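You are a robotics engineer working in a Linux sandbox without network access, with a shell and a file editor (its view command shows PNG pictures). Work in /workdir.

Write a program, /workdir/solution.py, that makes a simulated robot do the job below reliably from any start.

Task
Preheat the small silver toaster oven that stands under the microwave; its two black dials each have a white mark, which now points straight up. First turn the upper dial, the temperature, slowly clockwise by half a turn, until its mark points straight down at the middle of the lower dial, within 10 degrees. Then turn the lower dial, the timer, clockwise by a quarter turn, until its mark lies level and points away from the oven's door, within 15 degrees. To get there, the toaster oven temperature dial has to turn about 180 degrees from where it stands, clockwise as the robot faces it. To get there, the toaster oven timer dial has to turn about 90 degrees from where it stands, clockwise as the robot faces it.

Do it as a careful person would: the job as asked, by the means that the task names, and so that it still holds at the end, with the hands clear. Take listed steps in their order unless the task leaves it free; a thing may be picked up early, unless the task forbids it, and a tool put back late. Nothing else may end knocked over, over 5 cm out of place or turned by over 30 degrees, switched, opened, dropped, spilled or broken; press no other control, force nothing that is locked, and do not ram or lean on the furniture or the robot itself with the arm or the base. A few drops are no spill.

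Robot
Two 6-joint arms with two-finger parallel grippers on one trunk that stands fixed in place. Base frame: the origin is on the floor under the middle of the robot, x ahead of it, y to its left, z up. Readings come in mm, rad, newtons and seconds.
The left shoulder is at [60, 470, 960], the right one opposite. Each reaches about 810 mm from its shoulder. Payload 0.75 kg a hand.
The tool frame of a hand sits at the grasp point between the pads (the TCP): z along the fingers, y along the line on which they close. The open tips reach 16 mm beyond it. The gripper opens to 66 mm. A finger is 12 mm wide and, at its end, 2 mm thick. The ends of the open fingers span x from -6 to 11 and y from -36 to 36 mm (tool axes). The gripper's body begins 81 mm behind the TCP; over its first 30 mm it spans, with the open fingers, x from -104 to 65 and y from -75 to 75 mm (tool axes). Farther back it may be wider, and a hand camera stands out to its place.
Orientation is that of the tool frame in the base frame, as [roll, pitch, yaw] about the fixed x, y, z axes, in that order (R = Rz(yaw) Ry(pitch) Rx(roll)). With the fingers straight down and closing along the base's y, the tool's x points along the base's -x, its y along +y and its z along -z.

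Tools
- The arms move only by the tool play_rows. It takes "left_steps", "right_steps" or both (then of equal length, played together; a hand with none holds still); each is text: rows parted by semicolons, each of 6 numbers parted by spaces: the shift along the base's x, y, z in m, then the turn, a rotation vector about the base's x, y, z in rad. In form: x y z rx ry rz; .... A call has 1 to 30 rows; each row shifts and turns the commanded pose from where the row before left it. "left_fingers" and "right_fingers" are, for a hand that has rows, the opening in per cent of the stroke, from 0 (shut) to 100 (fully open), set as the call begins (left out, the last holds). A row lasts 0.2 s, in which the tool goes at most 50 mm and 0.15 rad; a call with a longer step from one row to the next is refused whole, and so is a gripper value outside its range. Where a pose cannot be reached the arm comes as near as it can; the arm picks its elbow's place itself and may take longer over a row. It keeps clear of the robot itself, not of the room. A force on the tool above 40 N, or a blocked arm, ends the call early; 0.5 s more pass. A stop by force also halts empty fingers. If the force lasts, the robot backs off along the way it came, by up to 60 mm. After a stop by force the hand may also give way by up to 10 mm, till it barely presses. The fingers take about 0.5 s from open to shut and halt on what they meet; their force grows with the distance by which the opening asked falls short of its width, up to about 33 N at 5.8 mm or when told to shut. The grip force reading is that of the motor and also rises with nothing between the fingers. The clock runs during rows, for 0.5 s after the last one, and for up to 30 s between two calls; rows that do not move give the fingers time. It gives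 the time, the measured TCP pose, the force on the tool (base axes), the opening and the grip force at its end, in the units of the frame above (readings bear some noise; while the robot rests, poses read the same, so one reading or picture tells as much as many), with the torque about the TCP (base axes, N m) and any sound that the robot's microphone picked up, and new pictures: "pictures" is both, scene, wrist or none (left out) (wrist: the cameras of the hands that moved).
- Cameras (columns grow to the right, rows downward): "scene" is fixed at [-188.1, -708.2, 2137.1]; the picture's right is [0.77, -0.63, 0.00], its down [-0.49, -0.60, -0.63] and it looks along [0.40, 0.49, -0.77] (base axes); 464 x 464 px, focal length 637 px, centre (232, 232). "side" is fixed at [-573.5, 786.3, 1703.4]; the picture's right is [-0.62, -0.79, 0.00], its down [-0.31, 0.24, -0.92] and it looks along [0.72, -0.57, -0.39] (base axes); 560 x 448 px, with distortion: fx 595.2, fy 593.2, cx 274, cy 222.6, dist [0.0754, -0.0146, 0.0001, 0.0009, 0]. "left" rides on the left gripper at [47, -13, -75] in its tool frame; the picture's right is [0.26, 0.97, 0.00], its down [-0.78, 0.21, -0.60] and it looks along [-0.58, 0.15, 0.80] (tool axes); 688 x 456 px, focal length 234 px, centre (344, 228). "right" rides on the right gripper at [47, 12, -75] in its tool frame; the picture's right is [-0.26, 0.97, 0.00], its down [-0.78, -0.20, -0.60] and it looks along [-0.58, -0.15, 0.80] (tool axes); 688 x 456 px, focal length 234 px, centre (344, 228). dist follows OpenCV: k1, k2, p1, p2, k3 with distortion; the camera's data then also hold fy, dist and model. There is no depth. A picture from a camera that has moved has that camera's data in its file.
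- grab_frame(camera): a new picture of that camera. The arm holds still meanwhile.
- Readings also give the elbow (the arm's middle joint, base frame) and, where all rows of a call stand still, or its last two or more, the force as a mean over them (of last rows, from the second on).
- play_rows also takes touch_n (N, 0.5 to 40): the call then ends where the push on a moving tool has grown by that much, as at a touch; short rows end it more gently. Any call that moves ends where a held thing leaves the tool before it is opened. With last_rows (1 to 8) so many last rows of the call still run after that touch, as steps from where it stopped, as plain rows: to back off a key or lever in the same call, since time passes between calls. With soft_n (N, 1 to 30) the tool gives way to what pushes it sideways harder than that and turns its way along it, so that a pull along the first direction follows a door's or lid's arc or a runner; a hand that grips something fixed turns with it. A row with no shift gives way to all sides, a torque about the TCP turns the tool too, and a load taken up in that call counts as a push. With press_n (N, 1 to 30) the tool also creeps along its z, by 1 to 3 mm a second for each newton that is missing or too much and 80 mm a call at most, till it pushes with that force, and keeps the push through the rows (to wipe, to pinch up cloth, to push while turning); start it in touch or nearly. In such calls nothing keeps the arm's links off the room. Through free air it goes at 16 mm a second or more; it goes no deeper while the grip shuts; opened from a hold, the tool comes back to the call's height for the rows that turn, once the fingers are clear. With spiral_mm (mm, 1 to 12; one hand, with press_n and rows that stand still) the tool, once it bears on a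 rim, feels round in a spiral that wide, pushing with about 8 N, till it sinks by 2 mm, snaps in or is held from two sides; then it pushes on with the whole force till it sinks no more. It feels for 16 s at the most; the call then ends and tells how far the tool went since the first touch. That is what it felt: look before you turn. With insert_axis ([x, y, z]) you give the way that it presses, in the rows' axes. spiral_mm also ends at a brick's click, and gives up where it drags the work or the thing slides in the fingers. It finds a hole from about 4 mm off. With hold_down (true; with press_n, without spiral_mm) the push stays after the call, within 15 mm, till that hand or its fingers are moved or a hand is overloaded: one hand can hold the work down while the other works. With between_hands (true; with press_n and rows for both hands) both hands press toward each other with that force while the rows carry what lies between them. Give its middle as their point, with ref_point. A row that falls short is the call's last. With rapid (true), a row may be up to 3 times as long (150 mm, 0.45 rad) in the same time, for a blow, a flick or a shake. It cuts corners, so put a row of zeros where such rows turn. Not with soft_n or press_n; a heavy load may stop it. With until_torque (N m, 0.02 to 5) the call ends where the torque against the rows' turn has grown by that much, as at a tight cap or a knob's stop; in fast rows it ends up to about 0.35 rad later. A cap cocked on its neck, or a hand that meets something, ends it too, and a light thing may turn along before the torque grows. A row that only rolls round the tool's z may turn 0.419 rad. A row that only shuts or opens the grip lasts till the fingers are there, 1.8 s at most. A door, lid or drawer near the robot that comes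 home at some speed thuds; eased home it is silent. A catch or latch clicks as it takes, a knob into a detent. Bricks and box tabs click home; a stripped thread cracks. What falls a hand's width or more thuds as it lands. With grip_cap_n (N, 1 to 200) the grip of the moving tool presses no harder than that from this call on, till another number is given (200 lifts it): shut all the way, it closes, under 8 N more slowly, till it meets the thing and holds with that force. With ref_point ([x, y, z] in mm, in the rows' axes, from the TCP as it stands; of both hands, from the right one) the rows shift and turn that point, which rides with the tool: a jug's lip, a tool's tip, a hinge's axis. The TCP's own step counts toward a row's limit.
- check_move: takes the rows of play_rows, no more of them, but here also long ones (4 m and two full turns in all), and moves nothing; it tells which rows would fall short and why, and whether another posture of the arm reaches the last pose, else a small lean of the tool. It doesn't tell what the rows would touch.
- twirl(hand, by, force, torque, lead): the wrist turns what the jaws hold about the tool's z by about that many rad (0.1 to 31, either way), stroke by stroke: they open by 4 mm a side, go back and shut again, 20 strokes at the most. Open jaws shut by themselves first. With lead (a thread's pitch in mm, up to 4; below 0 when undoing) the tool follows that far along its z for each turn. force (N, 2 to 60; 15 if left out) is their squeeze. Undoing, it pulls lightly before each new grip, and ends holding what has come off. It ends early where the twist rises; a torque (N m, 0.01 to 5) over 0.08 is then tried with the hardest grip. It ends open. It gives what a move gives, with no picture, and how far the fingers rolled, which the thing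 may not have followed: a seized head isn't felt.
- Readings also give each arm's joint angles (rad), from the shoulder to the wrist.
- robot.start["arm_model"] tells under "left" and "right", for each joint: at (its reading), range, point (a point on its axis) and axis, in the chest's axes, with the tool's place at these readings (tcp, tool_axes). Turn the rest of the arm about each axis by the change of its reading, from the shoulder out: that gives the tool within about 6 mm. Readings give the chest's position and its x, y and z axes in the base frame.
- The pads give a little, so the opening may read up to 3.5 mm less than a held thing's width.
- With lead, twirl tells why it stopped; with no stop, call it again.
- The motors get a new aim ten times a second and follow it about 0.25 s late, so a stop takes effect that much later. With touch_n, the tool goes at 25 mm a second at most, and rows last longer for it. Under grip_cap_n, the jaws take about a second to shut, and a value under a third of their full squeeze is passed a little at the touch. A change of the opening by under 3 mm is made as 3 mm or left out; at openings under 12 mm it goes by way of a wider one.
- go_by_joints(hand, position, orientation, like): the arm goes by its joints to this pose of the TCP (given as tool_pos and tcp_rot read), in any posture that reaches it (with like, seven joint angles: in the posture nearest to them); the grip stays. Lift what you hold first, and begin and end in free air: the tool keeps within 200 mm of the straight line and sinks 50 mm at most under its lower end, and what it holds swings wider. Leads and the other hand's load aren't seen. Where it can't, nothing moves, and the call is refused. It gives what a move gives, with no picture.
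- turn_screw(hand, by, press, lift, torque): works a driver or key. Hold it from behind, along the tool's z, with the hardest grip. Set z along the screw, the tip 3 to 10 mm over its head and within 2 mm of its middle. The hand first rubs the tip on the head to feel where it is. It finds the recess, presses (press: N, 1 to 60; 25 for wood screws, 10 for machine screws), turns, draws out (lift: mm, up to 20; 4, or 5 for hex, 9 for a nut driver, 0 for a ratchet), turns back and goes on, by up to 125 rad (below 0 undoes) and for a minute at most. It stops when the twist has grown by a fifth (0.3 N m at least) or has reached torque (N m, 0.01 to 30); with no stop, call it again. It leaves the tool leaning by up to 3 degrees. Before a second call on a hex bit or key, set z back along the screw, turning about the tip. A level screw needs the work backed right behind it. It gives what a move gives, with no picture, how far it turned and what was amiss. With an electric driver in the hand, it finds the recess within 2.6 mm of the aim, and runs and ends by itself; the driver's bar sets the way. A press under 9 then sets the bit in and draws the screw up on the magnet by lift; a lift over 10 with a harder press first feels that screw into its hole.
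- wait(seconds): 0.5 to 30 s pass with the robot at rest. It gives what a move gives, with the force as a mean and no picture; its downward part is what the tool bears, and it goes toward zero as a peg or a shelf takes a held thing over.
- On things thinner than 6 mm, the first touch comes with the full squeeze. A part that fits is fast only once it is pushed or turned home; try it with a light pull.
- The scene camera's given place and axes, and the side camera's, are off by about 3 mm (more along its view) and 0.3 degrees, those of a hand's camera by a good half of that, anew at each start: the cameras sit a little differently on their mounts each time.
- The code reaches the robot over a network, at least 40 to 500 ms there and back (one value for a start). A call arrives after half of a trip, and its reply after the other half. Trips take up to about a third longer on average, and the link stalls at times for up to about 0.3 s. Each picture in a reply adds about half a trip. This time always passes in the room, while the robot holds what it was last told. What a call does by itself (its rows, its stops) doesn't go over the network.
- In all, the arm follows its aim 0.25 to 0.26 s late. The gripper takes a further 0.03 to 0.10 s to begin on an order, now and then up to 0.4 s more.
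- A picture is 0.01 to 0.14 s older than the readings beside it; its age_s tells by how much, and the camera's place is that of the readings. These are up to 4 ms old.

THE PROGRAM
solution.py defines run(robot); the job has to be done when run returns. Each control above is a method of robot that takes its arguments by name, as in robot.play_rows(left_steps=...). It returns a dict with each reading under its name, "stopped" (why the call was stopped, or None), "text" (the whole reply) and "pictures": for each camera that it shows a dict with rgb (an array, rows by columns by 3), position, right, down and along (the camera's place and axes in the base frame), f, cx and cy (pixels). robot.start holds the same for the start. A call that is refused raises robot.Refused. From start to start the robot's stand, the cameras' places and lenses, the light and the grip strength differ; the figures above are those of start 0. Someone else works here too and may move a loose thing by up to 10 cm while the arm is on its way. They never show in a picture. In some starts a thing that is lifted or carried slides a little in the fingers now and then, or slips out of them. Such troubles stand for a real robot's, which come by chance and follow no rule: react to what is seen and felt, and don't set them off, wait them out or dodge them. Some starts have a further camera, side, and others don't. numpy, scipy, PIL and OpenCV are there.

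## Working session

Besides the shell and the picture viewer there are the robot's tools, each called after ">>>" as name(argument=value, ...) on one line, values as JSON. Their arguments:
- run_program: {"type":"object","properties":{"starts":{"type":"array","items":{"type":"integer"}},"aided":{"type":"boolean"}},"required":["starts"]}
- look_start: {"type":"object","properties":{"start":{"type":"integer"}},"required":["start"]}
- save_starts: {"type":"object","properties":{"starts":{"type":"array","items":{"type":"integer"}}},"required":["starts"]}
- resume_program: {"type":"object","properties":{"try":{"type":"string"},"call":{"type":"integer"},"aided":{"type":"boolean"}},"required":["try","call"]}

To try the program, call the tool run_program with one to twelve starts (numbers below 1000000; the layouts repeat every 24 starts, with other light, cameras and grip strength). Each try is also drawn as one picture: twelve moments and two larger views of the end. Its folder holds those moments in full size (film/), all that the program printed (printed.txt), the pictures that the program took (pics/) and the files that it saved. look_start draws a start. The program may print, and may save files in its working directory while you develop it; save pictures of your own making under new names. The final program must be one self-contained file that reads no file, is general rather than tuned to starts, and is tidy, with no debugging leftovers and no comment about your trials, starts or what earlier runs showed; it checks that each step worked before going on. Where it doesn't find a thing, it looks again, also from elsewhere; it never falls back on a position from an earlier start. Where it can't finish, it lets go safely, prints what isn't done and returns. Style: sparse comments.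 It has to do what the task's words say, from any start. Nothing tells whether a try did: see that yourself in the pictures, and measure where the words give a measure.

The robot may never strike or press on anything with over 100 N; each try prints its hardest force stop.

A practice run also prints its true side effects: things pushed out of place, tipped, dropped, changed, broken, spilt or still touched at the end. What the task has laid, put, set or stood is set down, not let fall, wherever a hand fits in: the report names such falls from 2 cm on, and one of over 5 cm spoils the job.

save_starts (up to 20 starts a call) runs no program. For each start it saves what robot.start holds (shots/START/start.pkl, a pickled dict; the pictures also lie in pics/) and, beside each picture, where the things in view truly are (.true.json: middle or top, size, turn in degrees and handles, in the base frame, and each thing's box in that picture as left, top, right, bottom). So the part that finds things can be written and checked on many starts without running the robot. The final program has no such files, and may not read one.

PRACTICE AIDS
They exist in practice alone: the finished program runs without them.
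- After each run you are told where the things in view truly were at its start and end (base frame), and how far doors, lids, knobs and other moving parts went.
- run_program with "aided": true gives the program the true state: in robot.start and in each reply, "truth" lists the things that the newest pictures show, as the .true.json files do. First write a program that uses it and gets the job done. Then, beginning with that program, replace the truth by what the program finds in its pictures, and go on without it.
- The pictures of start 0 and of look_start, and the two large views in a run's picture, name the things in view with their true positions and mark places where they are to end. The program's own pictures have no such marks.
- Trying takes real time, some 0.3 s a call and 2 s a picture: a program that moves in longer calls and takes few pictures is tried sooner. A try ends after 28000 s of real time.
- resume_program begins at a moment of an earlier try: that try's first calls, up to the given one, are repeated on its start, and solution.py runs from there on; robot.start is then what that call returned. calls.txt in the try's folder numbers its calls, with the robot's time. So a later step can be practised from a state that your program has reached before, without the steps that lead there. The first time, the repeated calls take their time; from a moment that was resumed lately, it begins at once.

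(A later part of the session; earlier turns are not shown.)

>>> run_program(starts=[14,16,25,21,31,29,34,22,9,24,15,17], aided=true)

```text
start 14: the program ran to its end; ended at 82 s after 36 calls; force stops 0; side effects: none; picture: runs/008_start14/film.png
truly, at the start (base frame, mm): toaster oven temperature dial middle [573.0, -6.0, 1127.0], turned to 0.0 degrees (shut 0.0, open 270.0); toaster oven timer dial middle [573.0, -6.0, 1013.0], turned to 0.0 degrees (shut 0.0, open 270.0); copier ink door middle [376.0, 561.0, 1009.0], turned to 0.0 degrees (shut 0.0, open 105.0); ink cartridge middle [445.0, 560.0, 1003.0], turned -90.0 degrees; copier clean key middle [369.0, 700.0, 1070.0], slid to -0.0 (shut 0.0, open 2.0); toaster oven door middle [587.0, 229.0, 1069.0], turned to -0.0 degrees (shut 0.0, open 88.0); copier paper drawer middle [517.0, 740.0, 933.0], slid to 0.0 (shut 0.0, open 280.0); copier middle [568.0, 740.0, 1019.0], turned -90.0 degrees; copier lid middle [584.0, 786.0, 1164.0], turned to -0.0 degrees (shut 0.0, open 43.0); paper stack middle [560.0, 740.0, 929.0], turned -90.0 degrees
truly, at the end (base frame, mm): toaster oven temperature dial middle [573.0, -6.0, 1127.0], turned to 181.8 degrees (shut 0.0, open 270.0); toaster oven timer dial middle [573.0, -6.0, 1013.0], turned to 90.4 degrees (shut 0.0, open 270.0); toaster oven door middle [587.0, 229.0, 1069.0], turned to -0.0 degrees (shut 0.0, open 88.0); freezer door middle [407.0, 230.0, 710.0], turned to 0.0 degrees (shut 0.0, open 105.0); microwave start button middle [540.0, -30.0, 1401.0], slid to -0.0 (shut 0.0, open 2.0); microwave stop button middle [540.0, 14.0, 1401.0], slid to -0.0 (shut 0.0, open 2.0)
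truly, parts that move: toaster oven temperature dial turns from 0 (shut) to 270 (open) degrees: 0 at the start, 0 to 181.8 on the way, 181.8 at the end; toaster oven timer dial turns from 0 (shut) to 270 (open) degrees: 0 at the start, 0 to 91.1 on the way, 90.4 at the end; copier ink door turns from 0 (shut) to 105 (open) degrees: 0 at the start, 0 to 0 on the way, 0 at the end; copier clean key slides from 0 (shut) to 2 (open) mm: -0 at the start, -0 to -0 on the way, -0 at the end; toaster oven door turns from 0 (shut) to 88 (open) degrees: -0 at the start, -0 to -0 on the way, -0 at the end; copier paper drawer slides from 0 (shut) to 280 (open) mm: 0 at the start, 0 to 0 on the way, 0 at the end; copier lid turns from 0 (shut) to 43 (open) degrees: -0 at the start, -0 to -0 on the way, -0 at the end; microwave stop button slides from 0 (shut) to 2 (open) mm: -0 at the start, -0 to -0 on the way, -0 at the end
The temperature dial stands at 182 degrees.
The timer dial stands at 88 degrees.
calls 36 fmax 25 stops 0 failed looks 0 grips 2

start 16: the program ran to its end; ended at 74 s after 34 calls; force stops 0; side effects: none; picture: runs/008_start16/film.png
truly, at the start (base frame, mm): toaster oven temperature dial middle [573.0, -6.0, 1127.0], turned to 0.0 degrees (shut 0.0, open 270.0); toaster oven timer dial middle [573.0, -6.0, 1013.0], turned to 0.0 degrees (shut 0.0, open 270.0); copier ink door middle [376.0, 561.0, 1009.0], turned to 0.0 degrees (shut 0.0, open 105.0); copier scan key middle [380.0, 655.0, 1102.0], slid to -0.0 (shut 0.0, open 2.0); ink cartridge middle [445.0, 560.0, 1003.0], turned -90.0 degrees; toaster oven door middle [587.0, 229.0, 1069.0], turned to -0.0 degrees (shut 0.0, open 88.0); copier paper drawer middle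 [517.0, 740.0, 933.0], slid to 0.0 (shut 0.0, open 280.0); copier middle [568.0, 740.0, 1019.0], turned -90.0 degrees; copier lid middle [584.0, 786.0, 1164.0], turned to -0.0 degrees (shut 0.0, open 43.0); paper stack middle [560.0, 740.0, 929.0], turned -90.0 degrees
truly, at the end (base frame, mm): toaster oven temperature dial middle [573.0, -6.0, 1127.0], turned to 181.4 degrees (shut 0.0, open 270.0); toaster oven timer dial middle [573.0, -6.0, 1013.0], turned to 89.9 degrees (shut 0.0, open 270.0); toaster oven door middle [587.0, 229.0, 1069.0], turned to -0.0 degrees (shut 0.0, open 88.0); freezer door middle [407.0, 230.0, 710.0], turned to 0.0 degrees (shut 0.0, open 105.0); microwave stop button middle [540.0, 14.0, 1401.0], slid to -0.0 (shut 0.0, open 2.0); microwave start button middle [540.0, -30.0, 1401.0], slid to -0.0 (shut 0.0, open 2.0)
truly, parts that move: toaster oven temperature dial turns from 0 (shut) to 270 (open) degrees: 0 at the start, 0 to 181.4 on the way, 181.4 at the end; toaster oven timer dial turns from 0 (shut) to 270 (open) degrees: 0 at the start, 0 to 90.5 on the way, 89.9 at the end; copier ink door turns from 0 (shut) to 105 (open) degrees: 0 at the start, 0 to 0 on the way, 0 at the end; copier scan key slides from 0 (shut) to 2 (open) mm: -0 at the start, -0 to -0 on the way, -0 at the end; toaster oven door turns from 0 (shut) to 88 (open) degrees: -0 at the start, -0 to -0 on the way, -0 at the end; copier paper drawer slides from 0 (shut) to 280 (open) mm: 0 at the start, 0 to 0 on the way, 0 at the end; copier lid turns from 0 (shut) to 43 (open) degrees: -0 at the start, -0 to -0 on the way, -0 at the end; microwave stop button slides from 0 (shut) to 2 (open) mm: -0 at the start, -0 to -0 on the way, -0 at the end
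The temperature dial stands at 180 degrees.
The timer dial stands at 89 degrees.
calls 34 fmax 28 stops 0 failed looks 0 grips 2

start 25: the program ran to its end; ended at 79 s after 30 calls; force stops 0; side effects: none; picture: runs/008_start25/film.png
truly, at the start (base frame, mm): toaster oven temperature dial middle [573.0, -6.0, 1127.0], turned to 0.0 degrees (shut 0.0, open 270.0); toaster oven timer dial middle [573.0, -6.0, 1013.0], turned to 0.0 degrees (shut 0.0, open 270.0); copier ink door middle [376.0, 561.0, 1009.0], turned to 0.0 degrees (shut 0.0, open 105.0); ink cartridge middle [445.0, 560.0, 1003.0], turned -90.0 degrees; toaster oven door middle [587.0, 229.0, 1069.0], turned to -0.0 degrees (shut 0.0, open 88.0); copier paper drawer middle [517.0, 740.0, 933.0], slid to 0.0 (shut 0.0, open 280.0); copier middle [568.0, 740.0, 1019.0], turned -90.0 degrees; copier lid middle [584.0, 786.0, 1164.0], turned to -0.0 degrees (shut 0.0, open 43.0); paper stack middle [560.0, 740.0, 929.0], turned -90.0 degrees
truly, at the end (base frame, mm): toaster oven temperature dial middle [573.0, -6.0, 1127.0], turned to 180.7 degrees (shut 0.0, open 270.0); toaster oven timer dial middle [573.0, -6.0, 1013.0], turned to 89.6 degrees (shut 0.0, open 270.0); toaster oven door middle [587.0, 229.0, 1069.0], turned to -0.0 degrees (shut 0.0, open 88.0); freezer door middle [407.0, 230.0, 710.0], turned to 0.0 degrees (shut 0.0, open 105.0); microwave start button middle [540.0, -30.0, 1401.0], slid to -0.0 (shut 0.0, open 2.0); microwave stop button middle [540.0, 14.0, 1401.0], slid to -0.0 (shut 0.0, open 2.0)
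truly, parts that move: toaster oven temperature dial turns from 0 (shut) to 270 (open) degrees: 0 at the start, 0 to 180.7 on the way, 180.7 at the end; toaster oven timer dial turns from 0 (shut) to 270 (open) degrees: 0 at the start, 0 to 90.4 on the way, 89.6 at the end; copier ink door turns from 0 (shut) to 105 (open) degrees: 0 at the start, 0 to 0 on the way, 0 at the end; toaster oven door turns from 0 (shut) to 88 (open) degrees: -0 at the start, -0 to -0 on the way, -0 at the end; copier paper drawer slides from 0 (shut) to 280 (open) mm: 0 at the start, 0 to 0 on the way, 0 at the end; copier lid turns from 0 (shut) to 43 (open) degrees: -0 at the start, -0 to -0 on the way, -0 at the end; microwave stop button slides from 0 (shut) to 2 (open) mm: -0 at the start, -0 to -0 on the way, -0 at the end; freezer door turns from 0 (shut) to 105 (open) degrees: 0 at the start, 0 to 0 on the way, 0 at the end
The temperature dial stands at 180 degrees.
The timer dial stands at 89 degrees.
calls 30 fmax 35 stops 0 failed looks 0 grips 2

start 21: the program ran to its end; ended at 84 s after 37 calls; force stops 0; side effects: none; picture: runs/008_start21/film.png
truly, at the start (base frame, mm): toaster oven temperature dial middle [573.0, -6.0, 1127.0], turned to 0.0 degrees (shut 0.0, open 270.0); toaster oven timer dial middle [573.0, -6.0, 1013.0], turned to 0.0 degrees (shut 0.0, open 270.0); copier ink door middle [376.0, 561.0, 1009.0], turned to 0.0 degrees (shut 0.0, open 105.0); copier scan key middle [380.0, 655.0, 1102.0], slid to -0.0 (shut 0.0, open 2.0); ink cartridge middle [445.0, 560.0, 1003.0], turned -90.0 degrees; copier clean key middle [369.0, 700.0, 1070.0], slid to -0.0 (shut 0.0, open 2.0); toaster oven door middle [587.0, 229.0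, 1069.0], turned to -0.0 degrees (shut 0.0, open 88.0); copier paper drawer middle [517.0, 740.0, 933.0], slid to 0.0 (shut 0.0, open 280.0); copier middle [568.0, 740.0, 1019.0], turned -90.0 degrees; copier lid middle [584.0, 786.0, 1164.0], turned to -0.0 degrees (shut 0.0, open 43.0); paper stack middle [560.0, 740.0, 929.0], turned -90.0 degrees
truly, at the end (base frame, mm): toaster oven temperature dial middle [573.0, -6.0, 1127.0], turned to 178.0 degrees (shut 0.0, open 270.0); toaster oven timer dial middle [573.0, -6.0, 1013.0], turned to 89.9 degrees (shut 0.0, open 270.0); toaster oven door middle [587.0, 229.0, 1069.0], turned to -0.0 degrees (shut 0.0, open 88.0); freezer door middle [407.0, 230.0, 710.0], turned to 0.0 degrees (shut 0.0, open 105.0); microwave stop button middle [540.0, 14.0, 1401.0], slid to -0.0 (shut 0.0, open 2.0); microwave start button middle [540.0, -30.0, 1401.0], slid to -0.0 (shut 0.0, open 2.0)
truly, parts that move: toaster oven temperature dial turns from 0 (shut) to 270 (open) degrees: 0 at the start, 0 to 178 on the way, 178 at the end; toaster oven timer dial turns from 0 (shut) to 270 (open) degrees: 0 at the start, 0 to 90.6 on the way, 89.9 at the end; copier ink door turns from 0 (shut) to 105 (open) degrees: 0 at the start, 0 to 0 on the way, 0 at the end; copier scan key slides from 0 (shut) to 2 (open) mm: -0 at the start, -0 to -0 on the way, -0 at the end; copier clean key slides from 0 (shut) to 2 (open) mm: -0 at the start, -0 to -0 on the way, -0 at the end; toaster oven door turns from 0 (shut) to 88 (open) degrees: -0 at the start, -0 to -0 on the way, -0 at the end; copier paper drawer slides from 0 (shut) to 280 (open) mm: 0 at the start, 0 to 0 on the way, 0 at the end; copier lid turns from 0 (shut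) to 43 (open) degrees: -0 at the start, -0 to -0 on the way, -0 at the end
The temperature dial stands at 177 degrees.
The timer dial stands at 89 degrees.
calls 37 fmax 27 stops 0 failed looks 0 grips 2

start 31: the program ran to its end; ended at 99 s after 56 calls; force stops 4, the hardest at 40 N; side effects: none; picture: runs/008_start31/film.png
truly, at the start (base frame, mm): toaster oven temperature dial middle [573.0, -6.0, 1127.0], turned to 0.0 degrees (shut 0.0, open 270.0); toaster oven timer dial middle [573.0, -6.0, 1013.0], turned to 0.0 degrees (shut 0.0, open 270.0); copier ink door middle [376.0, 561.0, 1009.0], turned to 0.0 degrees (shut 0.0, open 105.0); copier scan key middle [380.0, 655.0, 1102.0], slid to -0.0 (shut 0.0, open 2.0); ink cartridge middle [445.0, 560.0, 1003.0], turned -90.0 degrees; copier copy key middle [380.0, 700.0, 1102.0], slid to -0.0 (shut 0.0, open 2.0); toaster oven door middle [587.0, 229.0, 1069.0], turned to -0.0 degrees (shut 0.0, open 88.0); copier paper drawer middle [517.0, 740.0, 933.0], slid to 0.0 (shut 0.0, open 280.0); copier middle [568.0, 740.0, 1019.0], turned -90.0 degrees; copier lid middle [584.0, 786.0, 1164.0], turned to -0.0 degrees (shut 0.0, open 43.0)
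truly, at the end (base frame, mm): toaster oven temperature dial middle [573.0, -6.0, 1127.0], turned to 0.4 degrees (shut 0.0, open 270.0); toaster oven timer dial middle [573.0, -6.0, 1013.0], turned to 0.0 degrees (shut 0.0, open 270.0); toaster oven door middle [587.0, 229.0, 1069.0], turned to -0.0 degrees (shut 0.0, open 88.0); microwave stop button middle [540.0, 14.0, 1401.0], slid to -0.0 (shut 0.0, open 2.0); microwave start button middle [540.0, -30.0, 1401.0], slid to -0.0 (shut 0.0, open 2.0); microwave time dial middle [531.0, -8.0, 1512.0], turned to 0.0 degrees (shut 0.0, open 330.0)
truly, parts that move: toaster oven temperature dial turns from 0 (shut) to 270 (open) degrees: 0 at the start, 0 to 0.8 on the way, 0.4 at the end; toaster oven timer dial turns from 0 (shut) to 270 (open) degrees: 0 at the start, 0 to 0 on the way, 0 at the end; copier ink door turns from 0 (shut) to 105 (open) degrees: 0 at the start, 0 to 0 on the way, 0 at the end; copier scan key slides from 0 (shut) to 2 (open) mm: -0 at the start, -0 to -0 on the way, -0 at the end; copier copy key slides from 0 (shut) to 2 (open) mm: -0 at the start, -0 to -0 on the way, -0 at the end; toaster oven door turns from 0 (shut) to 88 (open) degrees: -0 at the start, -0 to -0 on the way, -0 at the end; copier paper drawer slides from 0 (shut) to 280 (open) mm: 0 at the start, 0 to 0 on the way, 0 at the end; copier lid turns from 0 (shut) to 43 (open) degrees: -0 at the start, -0 to -0 on the way, -0 at the end
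Stopped: the temperature dial would not go to its place.
Not done: the temperature dial is not set.
Not done: the timer dial is not set.
calls 56 fmax 32 stops 4 failed looks 0 grips 6

start 29: the program ran to its end; ended at 87 s after 40 calls; force stops 0; side effects: none; picture: runs/008_start29/film.png
truly, at the start (base frame, mm): toaster oven temperature dial middle [573.0, -6.0, 1127.0], turned to 0.0 degrees (shut 0.0, open 270.0); toaster oven timer dial middle [573.0, -6.0, 1013.0], turned to 0.0 degrees (shut 0.0, open 270.0); copier ink door middle [376.0, 561.0, 1009.0], turned to 0.0 degrees (shut 0.0, open 105.0); copier scan key middle [380.0, 655.0, 1102.0], slid to -0.0 (shut 0.0, open 2.0); ink cartridge middle [445.0, 560.0, 1003.0], turned -90.0 degrees; toaster oven door middle [587.0, 229.0, 1069.0], turned to -0.0 degrees (shut 0.0, open 88.0); copier paper drawer middle [517.0, 740.0, 933.0], slid to 0.0 (shut 0.0, open 280.0); copier middle [568.0, 740.0, 1019.0], turned -90.0 degrees; copier lid middle [584.0, 786.0, 1164.0], turned to -0.0 degrees (shut 0.0, open 43.0)
truly, at the end (base frame, mm): toaster oven temperature dial middle [573.0, -6.0, 1127.0], turned to 178.1 degrees (shut 0.0, open 270.0); toaster oven timer dial middle [573.0, -6.0, 1013.0], turned to 89.3 degrees (shut 0.0, open 270.0); toaster oven door middle [587.0, 229.0, 1069.0], turned to -0.0 degrees (shut 0.0, open 88.0); freezer door middle [407.0, 230.0, 710.0], turned to 0.0 degrees (shut 0.0, open 105.0); microwave stop button middle [540.0, 14.0, 1401.0], slid to -0.0 (shut 0.0, open 2.0); microwave start button middle [540.0, -30.0, 1401.0], slid to -0.0 (shut 0.0, open 2.0)
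truly, parts that move: toaster oven temperature dial turns from 0 (shut) to 270 (open) degrees: 0 at the start, 0 to 179.7 on the way, 178.1 at the end; toaster oven timer dial turns from 0 (shut) to 270 (open) degrees: 0 at the start, 0 to 90.1 on the way, 89.3 at the end; copier ink door turns from 0 (shut) to 105 (open) degrees: 0 at the start, 0 to 0 on the way, 0 at the end; copier scan key slides from 0 (shut) to 2 (open) mm: -0 at the start, -0 to -0 on the way, -0 at the end; toaster oven door turns from 0 (shut) to 88 (open) degrees: -0 at the start, -0 to -0 on the way, -0 at the end; copier paper drawer slides from 0 (shut) to 280 (open) mm: 0 at the start, 0 to 0 on the way, 0 at the end; copier lid turns from 0 (shut) to 43 (open) degrees: -0 at the start, -0 to -0 on the way, -0 at the end; freezer door turns from 0 (shut) to 105 (open) degrees: 0 at the start, 0 to 0 on the way, 0 at the end
The temperature dial stands at 177 degrees.
The timer dial stands at 87 degrees.
calls 40 fmax 27 stops 0 failed looks 0 grips 2

start 34: the program ran to its end; ended at 103 s after 50 calls; force stops 0; side effects: none; picture: runs/008_start34/film.png
truly, at the start (base frame, mm): toaster oven temperature dial middle [573.0, -6.0, 1127.0], turned to 0.0 degrees (shut 0.0, open 270.0); toaster oven timer dial middle [573.0, -6.0, 1013.0], turned to 0.0 degrees (shut 0.0, open 270.0); copier ink door middle [376.0, 561.0, 1009.0], turned to 0.0 degrees (shut 0.0, open 105.0); copier scan key middle [380.0, 655.0, 1102.0], slid to -0.0 (shut 0.0, open 2.0); ink cartridge middle [445.0, 560.0, 1003.0], turned -90.0 degrees; copier clean key middle [369.0, 700.0, 1070.0], slid to -0.0 (shut 0.0, open 2.0); toaster oven door middle [587.0, 229.0, 1069.0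], turned to -0.0 degrees (shut 0.0, open 88.0); copier paper drawer middle [517.0, 740.0, 933.0], slid to 0.0 (shut 0.0, open 280.0); copier middle [568.0, 740.0, 1019.0], turned -90.0 degrees; copier lid middle [584.0, 786.0, 1164.0], turned to -0.0 degrees (shut 0.0, open 43.0); paper stack middle [560.0, 740.0, 929.0], turned -90.0 degrees
truly, at the end (base frame, mm): toaster oven temperature dial middle [573.0, -6.0, 1127.0], turned to 181.3 degrees (shut 0.0, open 270.0); toaster oven timer dial middle [573.0, -6.0, 1013.0], turned to 89.1 degrees (shut 0.0, open 270.0); toaster oven door middle [587.0, 229.0, 1069.0], turned to -0.0 degrees (shut 0.0, open 88.0); freezer door middle [407.0, 230.0, 710.0], turned to 0.0 degrees (shut 0.0, open 105.0); microwave stop button middle [540.0, 14.0, 1401.0], slid to -0.0 (shut 0.0, open 2.0); microwave start button middle [540.0, -30.0, 1401.0], slid to -0.0 (shut 0.0, open 2.0)
truly, parts that move: toaster oven temperature dial turns from 0 (shut) to 270 (open) degrees: 0 at the start, 0 to 181.3 on the way, 181.3 at the end; toaster oven timer dial turns from 0 (shut) to 270 (open) degrees: 0 at the start, 0 to 89.8 on the way, 89.1 at the end; copier ink door turns from 0 (shut) to 105 (open) degrees: 0 at the start, 0 to 0 on the way, 0 at the end; copier scan key slides from 0 (shut) to 2 (open) mm: -0 at the start, -0 to -0 on the way, -0 at the end; copier clean key slides from 0 (shut) to 2 (open) mm: -0 at the start, -0 to -0 on the way, -0 at the end; toaster oven door turns from 0 (shut) to 88 (open) degrees: -0 at the start, -0 to -0 on the way, -0 at the end; copier paper drawer slides from 0 (shut) to 280 (open) mm: 0 at the start, 0 to 0 on the way, 0 at the end; copier lid turns from 0 (shut) to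 43 (open) degrees: -0 at the start, -0 to -0 on the way, -0 at the end
The temperature dial stands at 180 degrees.
The timer dial stands at 88 degrees.
calls 50 fmax 32 stops 0 failed looks 0 grips 4

start 22: the program ran to its end; ended at 100 s after 58 calls; force stops 2, the hardest at 40 N; side effects: none; picture: runs/008_start22/film.png
truly, at the start (base frame, mm): toaster oven temperature dial middle [573.0, -6.0, 1127.0], turned to 0.0 degrees (shut 0.0, open 270.0); toaster oven timer dial middle [573.0, -6.0, 1013.0], turned to 0.0 degrees (shut 0.0, open 270.0); copier ink door middle [376.0, 561.0, 1009.0], turned to 0.0 degrees (shut 0.0, open 105.0); copier stop key middle [369.0, 655.0, 1070.0], slid to -0.0 (shut 0.0, open 2.0); ink cartridge middle [445.0, 560.0, 1003.0], turned -90.0 degrees; copier copy key middle [380.0, 700.0, 1102.0], slid to -0.0 (shut 0.0, open 2.0); toaster oven door middle [587.0, 229.0, 1069.0], turned to -0.0 degrees (shut 0.0, open 88.0); copier paper drawer middle [517.0, 740.0, 933.0], slid to 0.0 (shut 0.0, open 280.0); copier middle [568.0, 740.0, 1019.0], turned -90.0 degrees; copier lid middle [584.0, 786.0, 1164.0], turned to -0.0 degrees (shut 0.0, open 43.0); paper stack middle [560.0, 740.0, 929.0], turned -90.0 degrees
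truly, at the end (base frame, mm): toaster oven temperature dial middle [573.0, -6.0, 1127.0], turned to 0.0 degrees (shut 0.0, open 270.0); toaster oven timer dial middle [573.0, -6.0, 1013.0], turned to 0.0 degrees (shut 0.0, open 270.0); microwave stop button middle [540.0, 14.0, 1401.0], slid to -0.0 (shut 0.0, open 2.0); microwave start button middle [540.0, -30.0, 1401.0], slid to -0.0 (shut 0.0, open 2.0); toaster oven door middle [587.0, 229.0, 1069.0], turned to -0.0 degrees (shut 0.0, open 88.0); microwave time dial middle [531.0, -8.0, 1512.0], turned to 0.0 degrees (shut 0.0, open 330.0)
truly, parts that move: toaster oven temperature dial turns from 0 (shut) to 270 (open) degrees: 0 at the start, 0 to 1.4 on the way, 0 at the end; toaster oven timer dial turns from 0 (shut) to 270 (open) degrees: 0 at the start, 0 to 0 on the way, 0 at the end; copier ink door turns from 0 (shut) to 105 (open) degrees: 0 at the start, 0 to 0 on the way, 0 at the end; copier stop key slides from 0 (shut) to 2 (open) mm: -0 at the start, -0 to -0 on the way, -0 at the end; copier copy key slides from 0 (shut) to 2 (open) mm: -0 at the start, -0 to -0 on the way, -0 at the end; toaster oven door turns from 0 (shut) to 88 (open) degrees: -0 at the start, -0 to -0 on the way, -0 at the end; copier paper drawer slides from 0 (shut) to 280 (open) mm: 0 at the start, 0 to 0 on the way, 0 at the end; copier lid turns from 0 (shut) to 43 (open) degrees: -0 at the start, -0 to -0 on the way, -0 at the end
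Stopped: the temperature dial would not go to its place.
Not done: the temperature dial is not set.
Not done: the timer dial is not set.
calls 58 fmax 30 stops 2 failed looks 0 grips 6

start 9: the program ran to its end; ended at 96 s after 56 calls; force stops 0; side effects: none; picture: runs/008_start9/film.png
truly, at the start (base frame, mm): toaster oven temperature dial middle [473.0, 44.0, 1127.0], turned to 0.0 degrees (shut 0.0, open 270.0); toaster oven timer dial middle [473.0, 44.0, 1013.0], turned to 0.0 degrees (shut 0.0, open 270.0); copier ink door middle [276.0, 611.0, 1009.0], turned to 0.0 degrees (shut 0.0, open 105.0); ink cartridge middle [345.0, 610.0, 1003.0], turned -90.0 degrees; copier scan key middle [280.0, 705.0, 1102.0], slid to -0.0 (shut 0.0, open 2.0); copier stop key middle [269.0, 705.0, 1070.0], slid to -0.0 (shut 0.0, open 2.0); toaster oven door middle [487.0, 279.0, 1069.0], turned to -0.0 degrees (shut 0.0, open 88.0); copier clean key middle [269.0, 750.0, 1070.0], slid to -0.0 (shut 0.0, open 2.0); copier middle [468.0, 790.0, 1019.0], turned -90.0 degrees; copier paper drawer middle [417.0, 790.0, 933.0], slid to 0.0 (shut 0.0, open 280.0); copier lid middle [484.0, 836.0, 1164.0], turned to -0.0 degrees (shut 0.0, open 43.0); microwave door middle [456.0, 291.0, 1506.0], turned to 0.0 degrees (shut 0.0, open 100.0); microwave turntable middle [626.0, 283.0, 1398.0], turned to 0.0 degrees (shut 0.0, open 90.0)
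truly, at the end (base frame, mm): toaster oven temperature dial middle [473.0, 44.0, 1127.0], turned to 0.0 degrees (shut 0.0, open 270.0); toaster oven timer dial middle [473.0, 44.0, 1013.0], turned to 0.0 degrees (shut 0.0, open 270.0); toaster oven door middle [487.0, 279.0, 1069.0], turned to -0.0 degrees (shut 0.0, open 88.0); microwave stop button middle [440.0, 64.0, 1401.0], slid to -0.0 (shut 0.0, open 2.0); microwave start button middle [440.0, 20.0, 1401.0], slid to -0.0 (shut 0.0, open 2.0); microwave time dial middle [431.0, 42.0, 1512.0], turned to 0.0 degrees (shut 0.0, open 330.0)
truly, parts that move: toaster oven temperature dial turns from 0 (shut) to 270 (open) degrees: 0 at the start, 0 to 0 on the way, 0 at the end; toaster oven timer dial turns from 0 (shut) to 270 (open) degrees: 0 at the start, 0 to 0 on the way, 0 at the end; copier ink door turns from 0 (shut) to 105 (open) degrees: 0 at the start, 0 to 0 on the way, 0 at the end; copier scan key slides from 0 (shut) to 2 (open) mm: -0 at the start, -0 to -0 on the way, -0 at the end; copier stop key slides from 0 (shut) to 2 (open) mm: -0 at the start, -0 to -0 on the way, -0 at the end; toaster oven door turns from 0 (shut) to 88 (open) degrees: -0 at the start, -0 to -0 on the way, -0 at the end; copier clean key slides from 0 (shut) to 2 (open) mm: -0 at the start, -0 to -0 on the way, -0 at the end; copier paper drawer slides from 0 (shut) to 280 (open) mm: 0 at the start, 0 to 0 on the way, 0 at the end
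Stopped: the temperature dial would not go to its place.
Not done: the temperature dial is not set.
Not done: the timer dial is not set.
calls 56 fmax 21 stops 0 failed looks 0 grips 6

start 24: the program ran to its end; ended at 73 s after 32 calls; force stops 0; side effects: none; picture: runs/008_start24/film.png
truly, at the start (base frame, mm): toaster oven temperature dial middle [473.0, 44.0, 1127.0], turned to 0.0 degrees (shut 0.0, open 270.0); toaster oven timer dial middle [473.0, 44.0, 1013.0], turned to 0.0 degrees (shut 0.0, open 270.0); copier ink door middle [276.0, 611.0, 1009.0], turned to 0.0 degrees (shut 0.0, open 105.0); ink cartridge middle [345.0, 610.0, 1003.0], turned -90.0 degrees; copier scan key middle [280.0, 705.0, 1102.0], slid to -0.0 (shut 0.0, open 2.0); copier stop key middle [269.0, 705.0, 1070.0], slid to -0.0 (shut 0.0, open 2.0); toaster oven door middle [487.0, 279.0, 1069.0], turned to -0.0 degrees (shut 0.0, open 88.0); copier clean key middle [269.0, 750.0, 1070.0], slid to -0.0 (shut 0.0, open 2.0); copier middle [468.0, 790.0, 1019.0], turned -90.0 degrees; copier lid middle [484.0, 836.0, 1164.0], turned to -0.0 degrees (shut 0.0, open 43.0); microwave door middle [456.0, 291.0, 1506.0], turned to 0.0 degrees (shut 0.0, open 100.0); microwave turntable middle [626.0, 283.0, 1398.0], turned to 0.0 degrees (shut 0.0, open 90.0)
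truly, at the end (base frame, mm): toaster oven temperature dial middle [473.0, 44.0, 1127.0], turned to 181.6 degrees (shut 0.0, open 270.0); toaster oven timer dial middle [473.0, 44.0, 1013.0], turned to 89.2 degrees (shut 0.0, open 270.0); toaster oven door middle [487.0, 279.0, 1069.0], turned to -0.0 degrees (shut 0.0, open 88.0); freezer door middle [307.0, 280.0, 710.0], turned to 0.0 degrees (shut 0.0, open 105.0); microwave stop button middle [440.0, 64.0, 1401.0], slid to -0.0 (shut 0.0, open 2.0); microwave start button middle [440.0, 20.0, 1401.0], slid to -0.0 (shut 0.0, open 2.0)
truly, parts that move: toaster oven temperature dial turns from 0 (shut) to 270 (open) degrees: 0 at the start, 0 to 181.6 on the way, 181.6 at the end; toaster oven timer dial turns from 0 (shut) to 270 (open) degrees: 0 at the start, 0 to 89.8 on the way, 89.2 at the end; copier ink door turns from 0 (shut) to 105 (open) degrees: 0 at the start, 0 to 0 on the way, 0 at the end; copier scan key slides from 0 (shut) to 2 (open) mm: -0 at the start, -0 to -0 on the way, -0 at the end; copier stop key slides from 0 (shut) to 2 (open) mm: -0 at the start, -0 to -0 on the way, -0 at the end; toaster oven door turns from 0 (shut) to 88 (open) degrees: -0 at the start, -0 to -0 on the way, -0 at the end; copier clean key slides from 0 (shut) to 2 (open) mm: -0 at the start, -0 to -0 on the way, -0 at the end; copier lid turns from 0 (shut) to 43 (open) degrees: -0 at the start, -0 to -0 on the way, -0 at the end
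The temperature dial stands at 181 degrees.
The timer dial stands at 88 degrees.
calls 32 fmax 21 stops 0 failed looks 0 grips 2

start 15: the program ran to its end; ended at 104 s after 46 calls; force stops 0; side effects: none; picture: runs/008_start15/film.png
truly, at the start (base frame, mm): toaster oven temperature dial middle [473.0, 44.0, 1127.0], turned to 0.0 degrees (shut 0.0, open 270.0); toaster oven timer dial middle [473.0, 44.0, 1013.0], turned to 0.0 degrees (shut 0.0, open 270.0); copier ink door middle [276.0, 611.0, 1009.0], turned to 0.0 degrees (shut 0.0, open 105.0); ink cartridge middle [345.0, 610.0, 1003.0], turned -90.0 degrees; copier scan key middle [280.0, 705.0, 1102.0], slid to -0.0 (shut 0.0, open 2.0); copier stop key middle [269.0, 705.0, 1070.0], slid to -0.0 (shut 0.0, open 2.0); toaster oven door middle [487.0, 279.0, 1069.0], turned to -0.0 degrees (shut 0.0, open 88.0); copier clean key middle [269.0, 750.0, 1070.0], slid to -0.0 (shut 0.0, open 2.0); copier middle [468.0, 790.0, 1019.0], turned -90.0 degrees; copier lid middle [484.0, 836.0, 1164.0], turned to -0.0 degrees (shut 0.0, open 43.0); microwave door middle [456.0, 291.0, 1506.0], turned to 0.0 degrees (shut 0.0, open 100.0); microwave turntable middle [626.0, 283.0, 1398.0], turned to 0.0 degrees (shut 0.0, open 90.0)
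truly, at the end (base frame, mm): toaster oven temperature dial middle [473.0, 44.0, 1127.0], turned to 178.4 degrees (shut 0.0, open 270.0); toaster oven timer dial middle [473.0, 44.0, 1013.0], turned to 89.2 degrees (shut 0.0, open 270.0); toaster oven door middle [487.0, 279.0, 1069.0], turned to -0.0 degrees (shut 0.0, open 88.0); freezer door middle [307.0, 280.0, 710.0], turned to 0.0 degrees (shut 0.0, open 105.0); microwave stop button middle [440.0, 64.0, 1401.0], slid to -0.0 (shut 0.0, open 2.0); microwave start button middle [440.0, 20.0, 1401.0], slid to -0.0 (shut 0.0, open 2.0)
truly, parts that move: toaster oven temperature dial turns from 0 (shut) to 270 (open) degrees: 0 at the start, 0 to 179.9 on the way, 178.4 at the end; toaster oven timer dial turns from 0 (shut) to 270 (open) degrees: 0 at the start, 0 to 90.4 on the way, 89.2 at the end; copier ink door turns from 0 (shut) to 105 (open) degrees: 0 at the start, 0 to 0 on the way, 0 at the end; copier scan key slides from 0 (shut) to 2 (open) mm: -0 at the start, -0 to -0 on the way, -0 at the end; copier stop key slides from 0 (shut) to 2 (open) mm: -0 at the start, -0 to -0 on the way, -0 at the end; toaster oven door turns from 0 (shut) to 88 (open) degrees: -0 at the start, -0 to -0 on the way, -0 at the end; copier clean key slides from 0 (shut) to 2 (open) mm: -0 at the start, -0 to -0 on the way, -0 at the end; copier lid turns from 0 (shut) to 43 (open) degrees: -0 at the start, -0 to -0 on the way, -0 at the end
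The temperature dial stands at 176 degrees.
The timer dial stands at 88 degrees.
calls 46 fmax 18 stops 0 failed looks 0 grips 4

start 17: the program ran to its end; ended at 161 s after 80 calls; force stops 0; side effects: none; picture: runs/008_start17/film.png
truly, at the start (base frame, mm): toaster oven temperature dial middle [523.0, 44.0, 1127.0], turned to 0.0 degrees (shut 0.0, open 270.0); toaster oven timer dial middle [523.0, 44.0, 1013.0], turned to 0.0 degrees (shut 0.0, open 270.0); copier ink door middle [326.0, 611.0, 1009.0], turned to 0.0 degrees (shut 0.0, open 105.0); copier scan key middle [330.0, 705.0, 1102.0], slid to -0.0 (shut 0.0, open 2.0); copier stop key middle [319.0, 705.0, 1070.0], slid to -0.0 (shut 0.0, open 2.0); copier copy key middle [330.0, 750.0, 1102.0], slid to -0.0 (shut 0.0, open 2.0); copier clean key middle [319.0, 750.0, 1070.0], slid to -0.0 (shut 0.0, open 2.0); toaster oven door middle [537.0, 279.0, 1069.0], turned to -0.0 degrees (shut 0.0, open 88.0); copier paper drawer middle [467.0, 790.0, 933.0], slid to 0.0 (shut 0.0, open 280.0); copier middle [518.0, 790.0, 1019.0], turned -90.0 degrees; copier lid middle [534.0, 836.0, 1164.0], turned to -0.0 degrees (shut 0.0, open 43.0); microwave door middle [506.0, 291.0, 1506.0], turned to 0.0 degrees (shut 0.0, open 100.0)
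truly, at the end (base frame, mm): toaster oven temperature dial middle [523.0, 44.0, 1127.0], turned to 182.0 degrees (shut 0.0, open 270.0); toaster oven timer dial middle [523.0, 44.0, 1013.0], turned to 85.4 degrees (shut 0.0, open 270.0); toaster oven door middle [537.0, 279.0, 1069.0], turned to -0.0 degrees (shut 0.0, open 88.0); freezer door middle [357.0, 280.0, 710.0], turned to 0.0 degrees (shut 0.0, open 105.0); microwave stop button middle [490.0, 64.0, 1401.0], slid to -0.0 (shut 0.0, open 2.0); microwave start button middle [490.0, 20.0, 1401.0], slid to -0.0 (shut 0.0, open 2.0)
truly, parts that move: toaster oven temperature dial turns from 0 (shut) to 270 (open) degrees: 0 at the start, 0 to 182 on the way, 182 at the end; toaster oven timer dial turns from 0 (shut) to 270 (open) degrees: 0 at the start, 0 to 89.7 on the way, 85.4 at the end; copier ink door turns from 0 (shut) to 105 (open) degrees: 0 at the start, 0 to 0 on the way, 0 at the end; copier scan key slides from 0 (shut) to 2 (open) mm: -0 at the start, -0 to -0 on the way, -0 at the end; copier stop key slides from 0 (shut) to 2 (open) mm: -0 at the start, -0 to -0 on the way, -0 at the end; copier copy key slides from 0 (shut) to 2 (open) mm: -0 at the start, -0 to -0 on the way, -0 at the end; copier clean key slides from 0 (shut) to 2 (open) mm: -0 at the start, -0 to -0 on the way, -0 at the end; toaster oven door turns from 0 (shut) to 88 (open) degrees: -0 at the start, -0 to -0 on the way, -0 at the end
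The temperature dial stands at 180 degrees.
The timer dial stands at 85 degrees.
calls 80 fmax 21 stops 0 failed looks 0 grips 7
```

```bash
cd /workdir && for s in 9 31; do echo == $s; grep -v true runs/008_start$s/trace.txt | sed 's/T=\[[^]]*\]//' | cut -c1-200 | head -26; done; echo == 17; grep -v true runs/008_start17/trace.txt | sed 's/T=\[[^]]*\]//' | cut -c1-200 | grep -E "rows=5|look" | head -50
```

```text
== 9
  [1] t=4.5 rows=19 p=[284.4, 234.9, 1126.7] F=[ 2.5 -0.4  8. ] |8|  op=65.9 g=0.1 el=134  
  [2] t=8.3 rows=16 p=[280.3, 47.7, 1046.9] F=[ 0.5 15.4  0.6] |15|  op=65.9 g=0.0 el=99  
  [4] t=13.0 rows=12 p=[383.0, 36.1, 1109.5] F=[-1.2  1.9 -6.6] |7|  op=65.9 g=0.0 el=88  
      look 0 ok=True seen=[1, 0] angles=[3.2 1.9] off=[-19.8   7.8  67.9] [ 0.5 -1.1  0.6] lean=0 jump=[-1.1  1.1  3.1]
  [6] t=15.8 rows=9 p=[421.8, 42.0, 1126.3] F=[-2.6  3.6 -7.4] |9|  op=65.9 g=0.0 el=86  
      look 0 ok=True seen=[1, 0] angles=[2.5 1.9] off=[-2.1  1.5 29.8] [-0.8 -1.1 -0.8] lean=0 jump=[0.  0.5 0.8]
  [8] t=18.6 rows=10 p=[450.5, 48.2, 1143.2] F=[-8.7 17.1 -3.4] |19|  op=65.9 g=0.1 el=82  
      look 0 ok=True seen=[1, 0] angles=[1.2 1.9] off=[15.  -5.4  0.2] [-0.3  1.3  0.6] lean=0 jump=[-0.8  0.5  0. ]
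  [10] t=21.2 rows=8 p=[450.9, 43.0, 1130.0] F=[-6.6 18.5 -3.7] |20|  op=65.9 g=0.1 el=81  
      look 0 ok=True seen=[1, 0] angles=[1.3 1.9] off=[ 1.8 -0.2  0.1] [ 0.3 -0.1 -0. ] lean=0 jump=[0.2 0.  0.1]
  [12] t=23.2 rows=5 p=[450.4, 41.2, 1129.8] F=[-5.3 12.3 -1. ] |13|  op=29.4 g=22.0 el=81  
  [13] t=25.8 rows=5 p=[450.4, 41.2, 1129.8] F=[ 1.3 -2.7  0.8] |3|  op=65.6 g=0.0 el=81  
  [14] t=28.3 rows=9 p=[380.5, 44.2, 1128.6] F=[  6.5 -19.3  -1. ] |20|  op=65.6 g=0.2 el=89  
      look 0 ok=True seen=[1, 0] angles=[1.9 1.9] off=[ 1.1 -1.7 70.8] [-0.2  0.2  0.7] lean=0 jump=[ 0.2 -1.3 -0.9]
  [16] t=31.0 rows=9 p=[421.8, 42.7, 1126.1] F=[-8.5 17.1 -2.9] |19|  op=65.6 g=0.1 el=85  
      look 0 ok=True seen=[1, 0] angles=[2.4 1.9] off=[-1.6  0.4 29.4] [ 0.1 -0.4  0.8] lean=0 jump=[-0.1  0.9  0.4]
  [18] t=33.9 rows=10 p=[451.2, 42.3, 1128.1] F=[-7.8 12.3 -0.7] |15|  op=65.6 g=0.0 el=82  
      look 0 ok=True seen=[1, 0] angles=[2.4 1.9] off=[-0.3  0.9 -0.1] [ 0.2  0.1 -0.2] lean=0 jump=[-0.   0.6  0.8]
  [20] t=36.0 rows=5 p=[451.3, 41.3, 1128.0] F=[-6.4 11.4 -0.3] |13|  op=29.8 g=22.5 el=82  
  [21] t=38.6 rows=5 p=[451.3, 41.4, 1127.9] F=[ 1.5 -1.8  0.1] |2|  op=65.6 g=0.1 el=82  
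  [22] t=41.1 rows=9 p=[382.9, 44.0, 1128.1] F=[  6.4 -18.4  -1. ] |20|  op=65.6 g=0.0 el=89  
      look 0 ok=True seen=[1, 0] angles=[2.7 1.9] off=[ 0.2 -1.4 69.1] [ 0.3 -0.   0.3] lean=0 jump=[ 0.8 -1.3 -0.9]
  [24] t=43.8 rows=9 p=[420.3, 43.7, 1128.7] F=[-8.5 16.9 -2.7] |19|  op=65.6 g=0.2 el=85  
      look 0 ok=True seen=[1, 0] angles=[2.1 1.9] off=[ 0.5 -0.8 30.9] [-0.1  0.3 -0.4] lean=0 jump=[-0.7  0.6  0.5]
  [26] t=46.9 rows=11 p=[452.0, 42.3, 1128.9] F=[-9.  17.  -2.2] |19|  op=65.6 g=0.0 el=81  
      look 0 ok=True seen=[1, 0] angles=[1.6 1.9] off=[ 0.3  0.8 -0.7] [ 0.  -0.4 -0.8] lean=0 jump=[0.1 0.8 0.6]
== 31
  [1] t=4.5 rows=19 p=[285.1, 234.4, 1125.5] F=[ 2.  -1.   6.5] |7|  op=66.0 g=0.0 el=134  
  [2] t=8.3 rows=16 p=[279.9, 46.4, 1047.1] F=[ 0.1 14.1  1.9] |14|  op=66.0 g=0.1 el=99  
  [4] t=14.0 rows=17 p=[480.7, -20.1, 1130.6] F=[-11.7  20.6  -3.2] |24|  op=66.0 g=0.1 el=57  
      look 0 ok=True seen=[1, 0] angles=[ 2.9 -0.5] off=[-1.3 11.4 71.2] [-1.1 -0.7  2.3] lean=0 jump=[ 1.3 12.  -1. ]
  [6] t=16.9 rows=9 p=[522.2, -10.9, 1136.3] F=[ 12.3 -23.7   1.1] |27|  op=66.0 g=0.1 el=57  
      look 0 ok=True seen=[1, 0] angles=[ 1.5 -0.5] off=[ 6.   3.2 29.4] [-0.4  0.7 -1. ] lean=5 jump=[-0.2 -0.1 -2.6]
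  [8] t=20.2 rows=11 p=[552.2, -8.6, 1127.9] F=[-16.2  21.8  -3.9] |27|  op=66.0 g=0.1 el=51  
      look 0 ok=True seen=[1, 0] angles=[ 0.5 -0.5] off=[-2.7 -2.2 -0.2] [-0.3 -0.1 -1.4] lean=5 jump=[-0.3 -1.  -1.5]
  [10] t=22.4 rows=6 p=[552.3, -11.1, 1130.5] F=[-12.9  23.4  -3.8] |27|  op=66.0 g=0.1 el=49  
      look 0 ok=True seen=[1, 0] angles=[ 3.  -0.5] off=[-0.8  1.   0.2] [ 0.4 -0.   2.3] lean=5 jump=[0.8 0.8 0.9]
  [12] t=24.2 rows=5 p=[553.0, -4.9, 1130.7] F=[-3.9  6.7 -2.9] |8|  op=29.5 g=1.6 el=49 stopped in row 1 (left hand): the force on the tool passed its limit at 40 N (the readings are from after the s
  [13] t=26.1 rows=5 p=[553.1, -4.8, 1130.5] F=[-7.  11.8 -3.1] |14|  op=66.0 g=0.1 el=49  ['stops so far: 1, the hardest at 40 N']
  [14] t=28.6 rows=9 p=[484.1, -10.2, 1125.8] F=[ 12.3 -21.7   0.4] |25|  op=66.0 g=0.0 el=66  ['stops so far: 1, the hardest at 40 N']
      look 0 ok=True seen=[1, 0] angles=[ 1.4 -0.5] off=[-5.6  6.3 65.9] [-0.1 -0.6 -1.8] lean=5 jump=[-2.4 -1.   1.7]
  [16] t=31.5 rows=9 p=[519.0, -10.9, 1133.3] F=[-12.9  20.   -3.3] |24|  op=66.0 g=0.1 el=58  ['stops so far: 1, the hardest at 40 N']
      look 0 ok=True seen=[1, 0] angles=[ 1.3 -0.5] off=[ 2.8  3.4 32.5] [-0.2  0.5 -0.2] lean=5 jump=[ 1.6  0.7 -1.2]
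  [18] t=34.7 rows=11 p=[552.7, -10.2, 1131.5] F=[-15.3  22.7  -3.4] |28|  op=66.0 g=0.1 el=50  ['stops so far: 1, the hardest at 40 N']
      look 0 ok=True seen=[1, 0] angles=[ 1.  -0.5] off=[ 0.9 -0.5 -0.6] [-0.5  0.1 -0.2] lean=5 jump=[ 0.4 -0.1 -1.2]
  [20] t=36.4 rows=5 p=[553.4, -4.6, 1131.5] F=[-6.7  4.9 -1. ] |8|  op=19.8 g=33.0 el=50 stopped in row 1 (left hand): the force on the tool passed its limit at 40 N (the readings are from after the 
  [21] t=38.2 rows=5 p=[553.2, -6.0, 1130.6] F=[  7.2 -13.3   4. ] |16|  op=66.0 g=0.2 el=50  ['stops so far: 2, the hardest at 40 N']
  [22] t=40.7 rows=9 p=[483.6, -10.6, 1125.5] F=[ 12.6 -22.6   0.3] |26|  op=66.0 g=0.0 el=65  ['stops so far: 2, the hardest at 40 N']
      look 0 ok=True seen=[1, 0] angles=[ 0.8 -0.5] off=[-5.5  5.6 66.7] [ 0.3 -0.  -0.3] lean=5 jump=[-1.8 -0.8  2.3]
  [24] t=43.5 rows=9 p=[519.1, -10.9, 1133.8] F=[-12.8  21.   -3.5] |25|  op=66.0 g=0.1 el=58  ['stops so far: 2, the hardest at 40 N']
      look 0 ok=True seen=[1, 0] angles=[ 1.3 -0.5] off=[ 3.   4.3 32.2] [ 0.1 -0.7  0.6] lean=6 jump=[ 1.3  1.2 -0.9]
  [26] t=46.8 rows=11 p=[551.7, -9.1, 1131.4] F=[-15.5  21.7  -3.5] |27|  op=66.0 g=0.0 el=52  ['stops so far: 2, the hardest at 40 N']
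      look 0 ok=True seen=[1, 0] angles=[ 1.4 -0.5] off=[ 1.  -1.4  0.2] [0.  0.1 0.2] lean=6 jump=[ 0.1 -0.5 -1.6]
== 17
      look 0 ok=True seen=[1, 0] angles=[0.1 0.8] off=[-11.7  -7.1  67. ] [ 0.2 -1.3 -1.6] lean=0 jump=[-1.8 -8.3 11.2]
      look 0 ok=True seen=[1, 0] angles=[0.8 0.8] off=[-4.7 -2.5 29.2] [ 0.6 -0.2  0.8] lean=0 jump=[ 0.  -1.3  2.7]
      look 0 ok=True seen=[1, 0] angles=[0.7 0.8] off=[-2.2 -0.6 -0.9] [ 0.4 -0.4  0.1] lean=0 jump=[-0.2 -0.9  2. ]
  [10] t=23.5 rows=5 p=[509.7, 57.0, 1115.7] F=[-9.5 12.3  0.9] |16|  op=29.4 g=32.8 el=74  
  [11] t=25.5 rows=5 p=[510.0, 57.0, 1115.9] F=[-7.7 13.  -0.9] |15|  op=65.9 g=0.0 el=74  
      look 0 ok=True seen=[1, 0] angles=[-0.1  0.8] off=[ 5.1 -0.3 69.7] [-0.6  0.1 -1. ] lean=0 jump=[-1.   0.9 -5.3]
      look 0 ok=True seen=[1, 0] angles=[0.6 0.8] off=[-2.5  0.7 31.2] [0.  0.5 0.2] lean=0 jump=[1.3 0.2 2.7]
      look 0 ok=True seen=[1, 0] angles=[0.6 0.8] off=[-1.6 -0.9 -1.4] [ 0.7 -0.2  0.3] lean=0 jump=[-0.6 -1.1  2.3]
  [18] t=37.6 rows=5 p=[509.9, 57.0, 1115.9] F=[-7.6  7.7  0.5] |11|  op=29.4 g=32.8 el=74  
  [19] t=39.6 rows=5 p=[510.7, 57.3, 1115.7] F=[-4.2  5.9  0.7] |7|  op=65.9 g=0.0 el=74  
      look 0 ok=True seen=[1, 0] angles=[0.2 0.8] off=[ 4.9 -0.2 70.5] [-0.5  0.4 -0.1] lean=0 jump=[-0.5  1.2 -4.8]
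      look 0 ok=True seen=[1, 0] angles=[0.5 0.8] off=[-2.2 -0.9 32.4] [-0.1 -0.5  0.3] lean=0 jump=[ 0.7 -0.6  2.7]
      look 0 ok=True seen=[1, 0] angles=[0.7 0.8] off=[-2.1  0.4 -1.1] [ 0.6 -0.1 -0. ] lean=0 jump=[ 0.  -0.3  2. ]
  [26] t=51.9 rows=5 p=[510.3, 56.6, 1115.7] F=[-8.1  6.7  1.8] |11|  op=29.4 g=32.9 el=74  
  [27] t=53.9 rows=5 p=[510.6, 55.8, 1115.5] F=[-3.9  4.7  0.3] |6|  op=65.9 g=0.0 el=74  
      look 0 ok=True seen=[1, 0] angles=[0.  0.8] off=[ 4.  -1.  69.8] [-0.6  0.1 -0.8] lean=0 jump=[-0.8  1.  -4.8]
      look 0 ok=True seen=[1, 0] angles=[0.3 0.8] off=[-0.8 -0.3 31.3] [0.3 0.4 0.1] lean=0 jump=[ 0.8 -0.7  2.6]
      look 0 ok=True seen=[1, 0] angles=[-0.1  0.8] off=[-3.4 -1.7 -0. ] [ 0.1 -0.4  0.1] lean=0 jump=[ 0.1 -0.5  2.1]
      look 0 ok=True seen=[1, 0] angles=[0.7 0.8] off=[-1.3  0.8 -1.3] [ 0.3 -0.1  0.4] lean=0 jump=[-0.1  0.   0.2]
  [36] t=68.8 rows=5 p=[510.1, 56.8, 1117.3] F=[-11.5  17.9  -0.7] |21|  op=29.4 g=32.9 el=74  
  [37] t=70.8 rows=5 p=[510.1, 55.6, 1117.0] F=[-0.1 -1.8  2.5] |3|  op=65.6 g=0.0 el=74  
      look 0 ok=True seen=[1, 0] angles=[-0.1  0.8] off=[ 6.3  0.3 70.2] [-0.6  0.7 -0.8] lean=0 jump=[-0.8  1.  -5. ]
      look 0 ok=True seen=[1, 0] angles=[0.6 0.8] off=[-1.9 -1.3 31.3] [ 0.5 -0.2  0.9] lean=0 jump=[ 0.6 -0.4  2.5]
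      look 0 ok=True seen=[1, 0] angles=[0.6 0.8] off=[-3.5  1.3 -0.6] [ 0.  -0.3  0. ] lean=0 jump=[ 0.5 -0.5  2.4]
      look 0 ok=True seen=[1, 0] angles=[1.3 0.8] off=[-3.4  0.1 -0.2] [ 0.2 -0.2  0.3] lean=0 jump=[0.2 0.1 0.3]
      look 0 ok=True seen=[1, 0] angles=[0.3 0.8] off=[ 3.8 -0.  -0.8] [-0.2  0.6 -0.6] lean=0 jump=[-0.5 -0.3  0. ]
      look 0 ok=True seen=[1, 0] angles=[0.9 0.8] off=[-2.4 -1.1  0.1] [ 0.4 -0.1  0.1] lean=0 jump=[ 0.   0.1 -0.5]
  [50] t=91.1 rows=5 p=[507.8, 57.1, 1114.0] F=[-2.5  7.7 -0.5] |8|  op=8.9 g=33.6 el=75  
  [54] t=108.1 rows=5 p=[507.9, 57.8, 1115.2] F=[ 1.7 -1.2  2.3] |3|  op=65.9 g=0.0 el=75  
      look 0 ok=True seen=[1, 1] angles=[180.8   0.9] off=[-6.5 -2.1 68.6] [ 0.4 -0.6 -0.2] lean=0 jump=[-0.9  2.2 -3.6]
      look 1 ok=True seen=[1, 1] angles=[181.8   1.8] off=[ 0.7  9.9 75.2] [-1.6 -0.2  1.4] lean=0 jump=[ 4.9  8.  -0.9]
      look 1 ok=True seen=[1, 1] angles=[181.6   0.2] off=[-0.6 -1.3 31.5] [-0.5 -0.2 -1.9] lean=0 jump=[-0.1 -0.8  2.4]
      look 1 ok=True seen=[1, 1] angles=[180.3   1.8] off=[-3.8 -2.   0.8] [ 0.5 -0.6  1.3] lean=0 jump=[ 0.7 -0.6  2.6]
      look 1 ok=True seen=[1, 1] angles=[180.3   1.5] off=[ 1.2 -0.2 -1.2] [ 0.1  0.3 -0.1] lean=0 jump=[ 0.2 -0.4  0.1]
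  [66] t=130.4 rows=5 p=[509.7, 59.1, 1007.3] F=[ 0.  -6.6  0. ] |7|  op=29.7 g=33.2 el=83  
  [67] t=132.4 rows=5 p=[510.0, 59.0, 1008.3] F=[-2.1  0.8 -7.4] |8|  op=65.6 g=0.1 el=82  
      look 1 ok=True seen=[1, 1] angles=[182.9   0.7] off=[ 0.5  3.1 69.1] [-0.5  0.1 -0.5] lean=0 jump=[-0.6  1.7 -4.5]
      look 1 ok=True seen=[1, 1] angles=[182.1   0.8] off=[-2.6 -1.2 31.4] [ 0.  -0.  -0.3] lean=0 jump=[ 0.5 -0.7  2.3]
      look 1 ok=True seen=[1, 1] angles=[180.6   1.7] off=[-2.1 -0.7  0.6] [ 0.5 -0.2  0.5] lean=0 jump=[ 0.1 -0.6  1.8]
  [74] t=144.9 rows=5 p=[508.0, 59.0, 1002.2] F=[-11.7  16.3   2.1] |20|  op=8.9 g=32.8 el=82  
  [77] t=154.9 rows=5 p=[509.0, 59.1, 1003.8] F=[-3.6  7.1  2.8] |8|  op=65.9 g=0.0 el=82  
      look 1 ok=True seen=[1, 1] angles=[180.   84.8] off=[ 1.2 -0.2 70.1] [ 0.3 -0.9 -5.4] lean=0 jump=[-0.3  3.2 -4.2]
```

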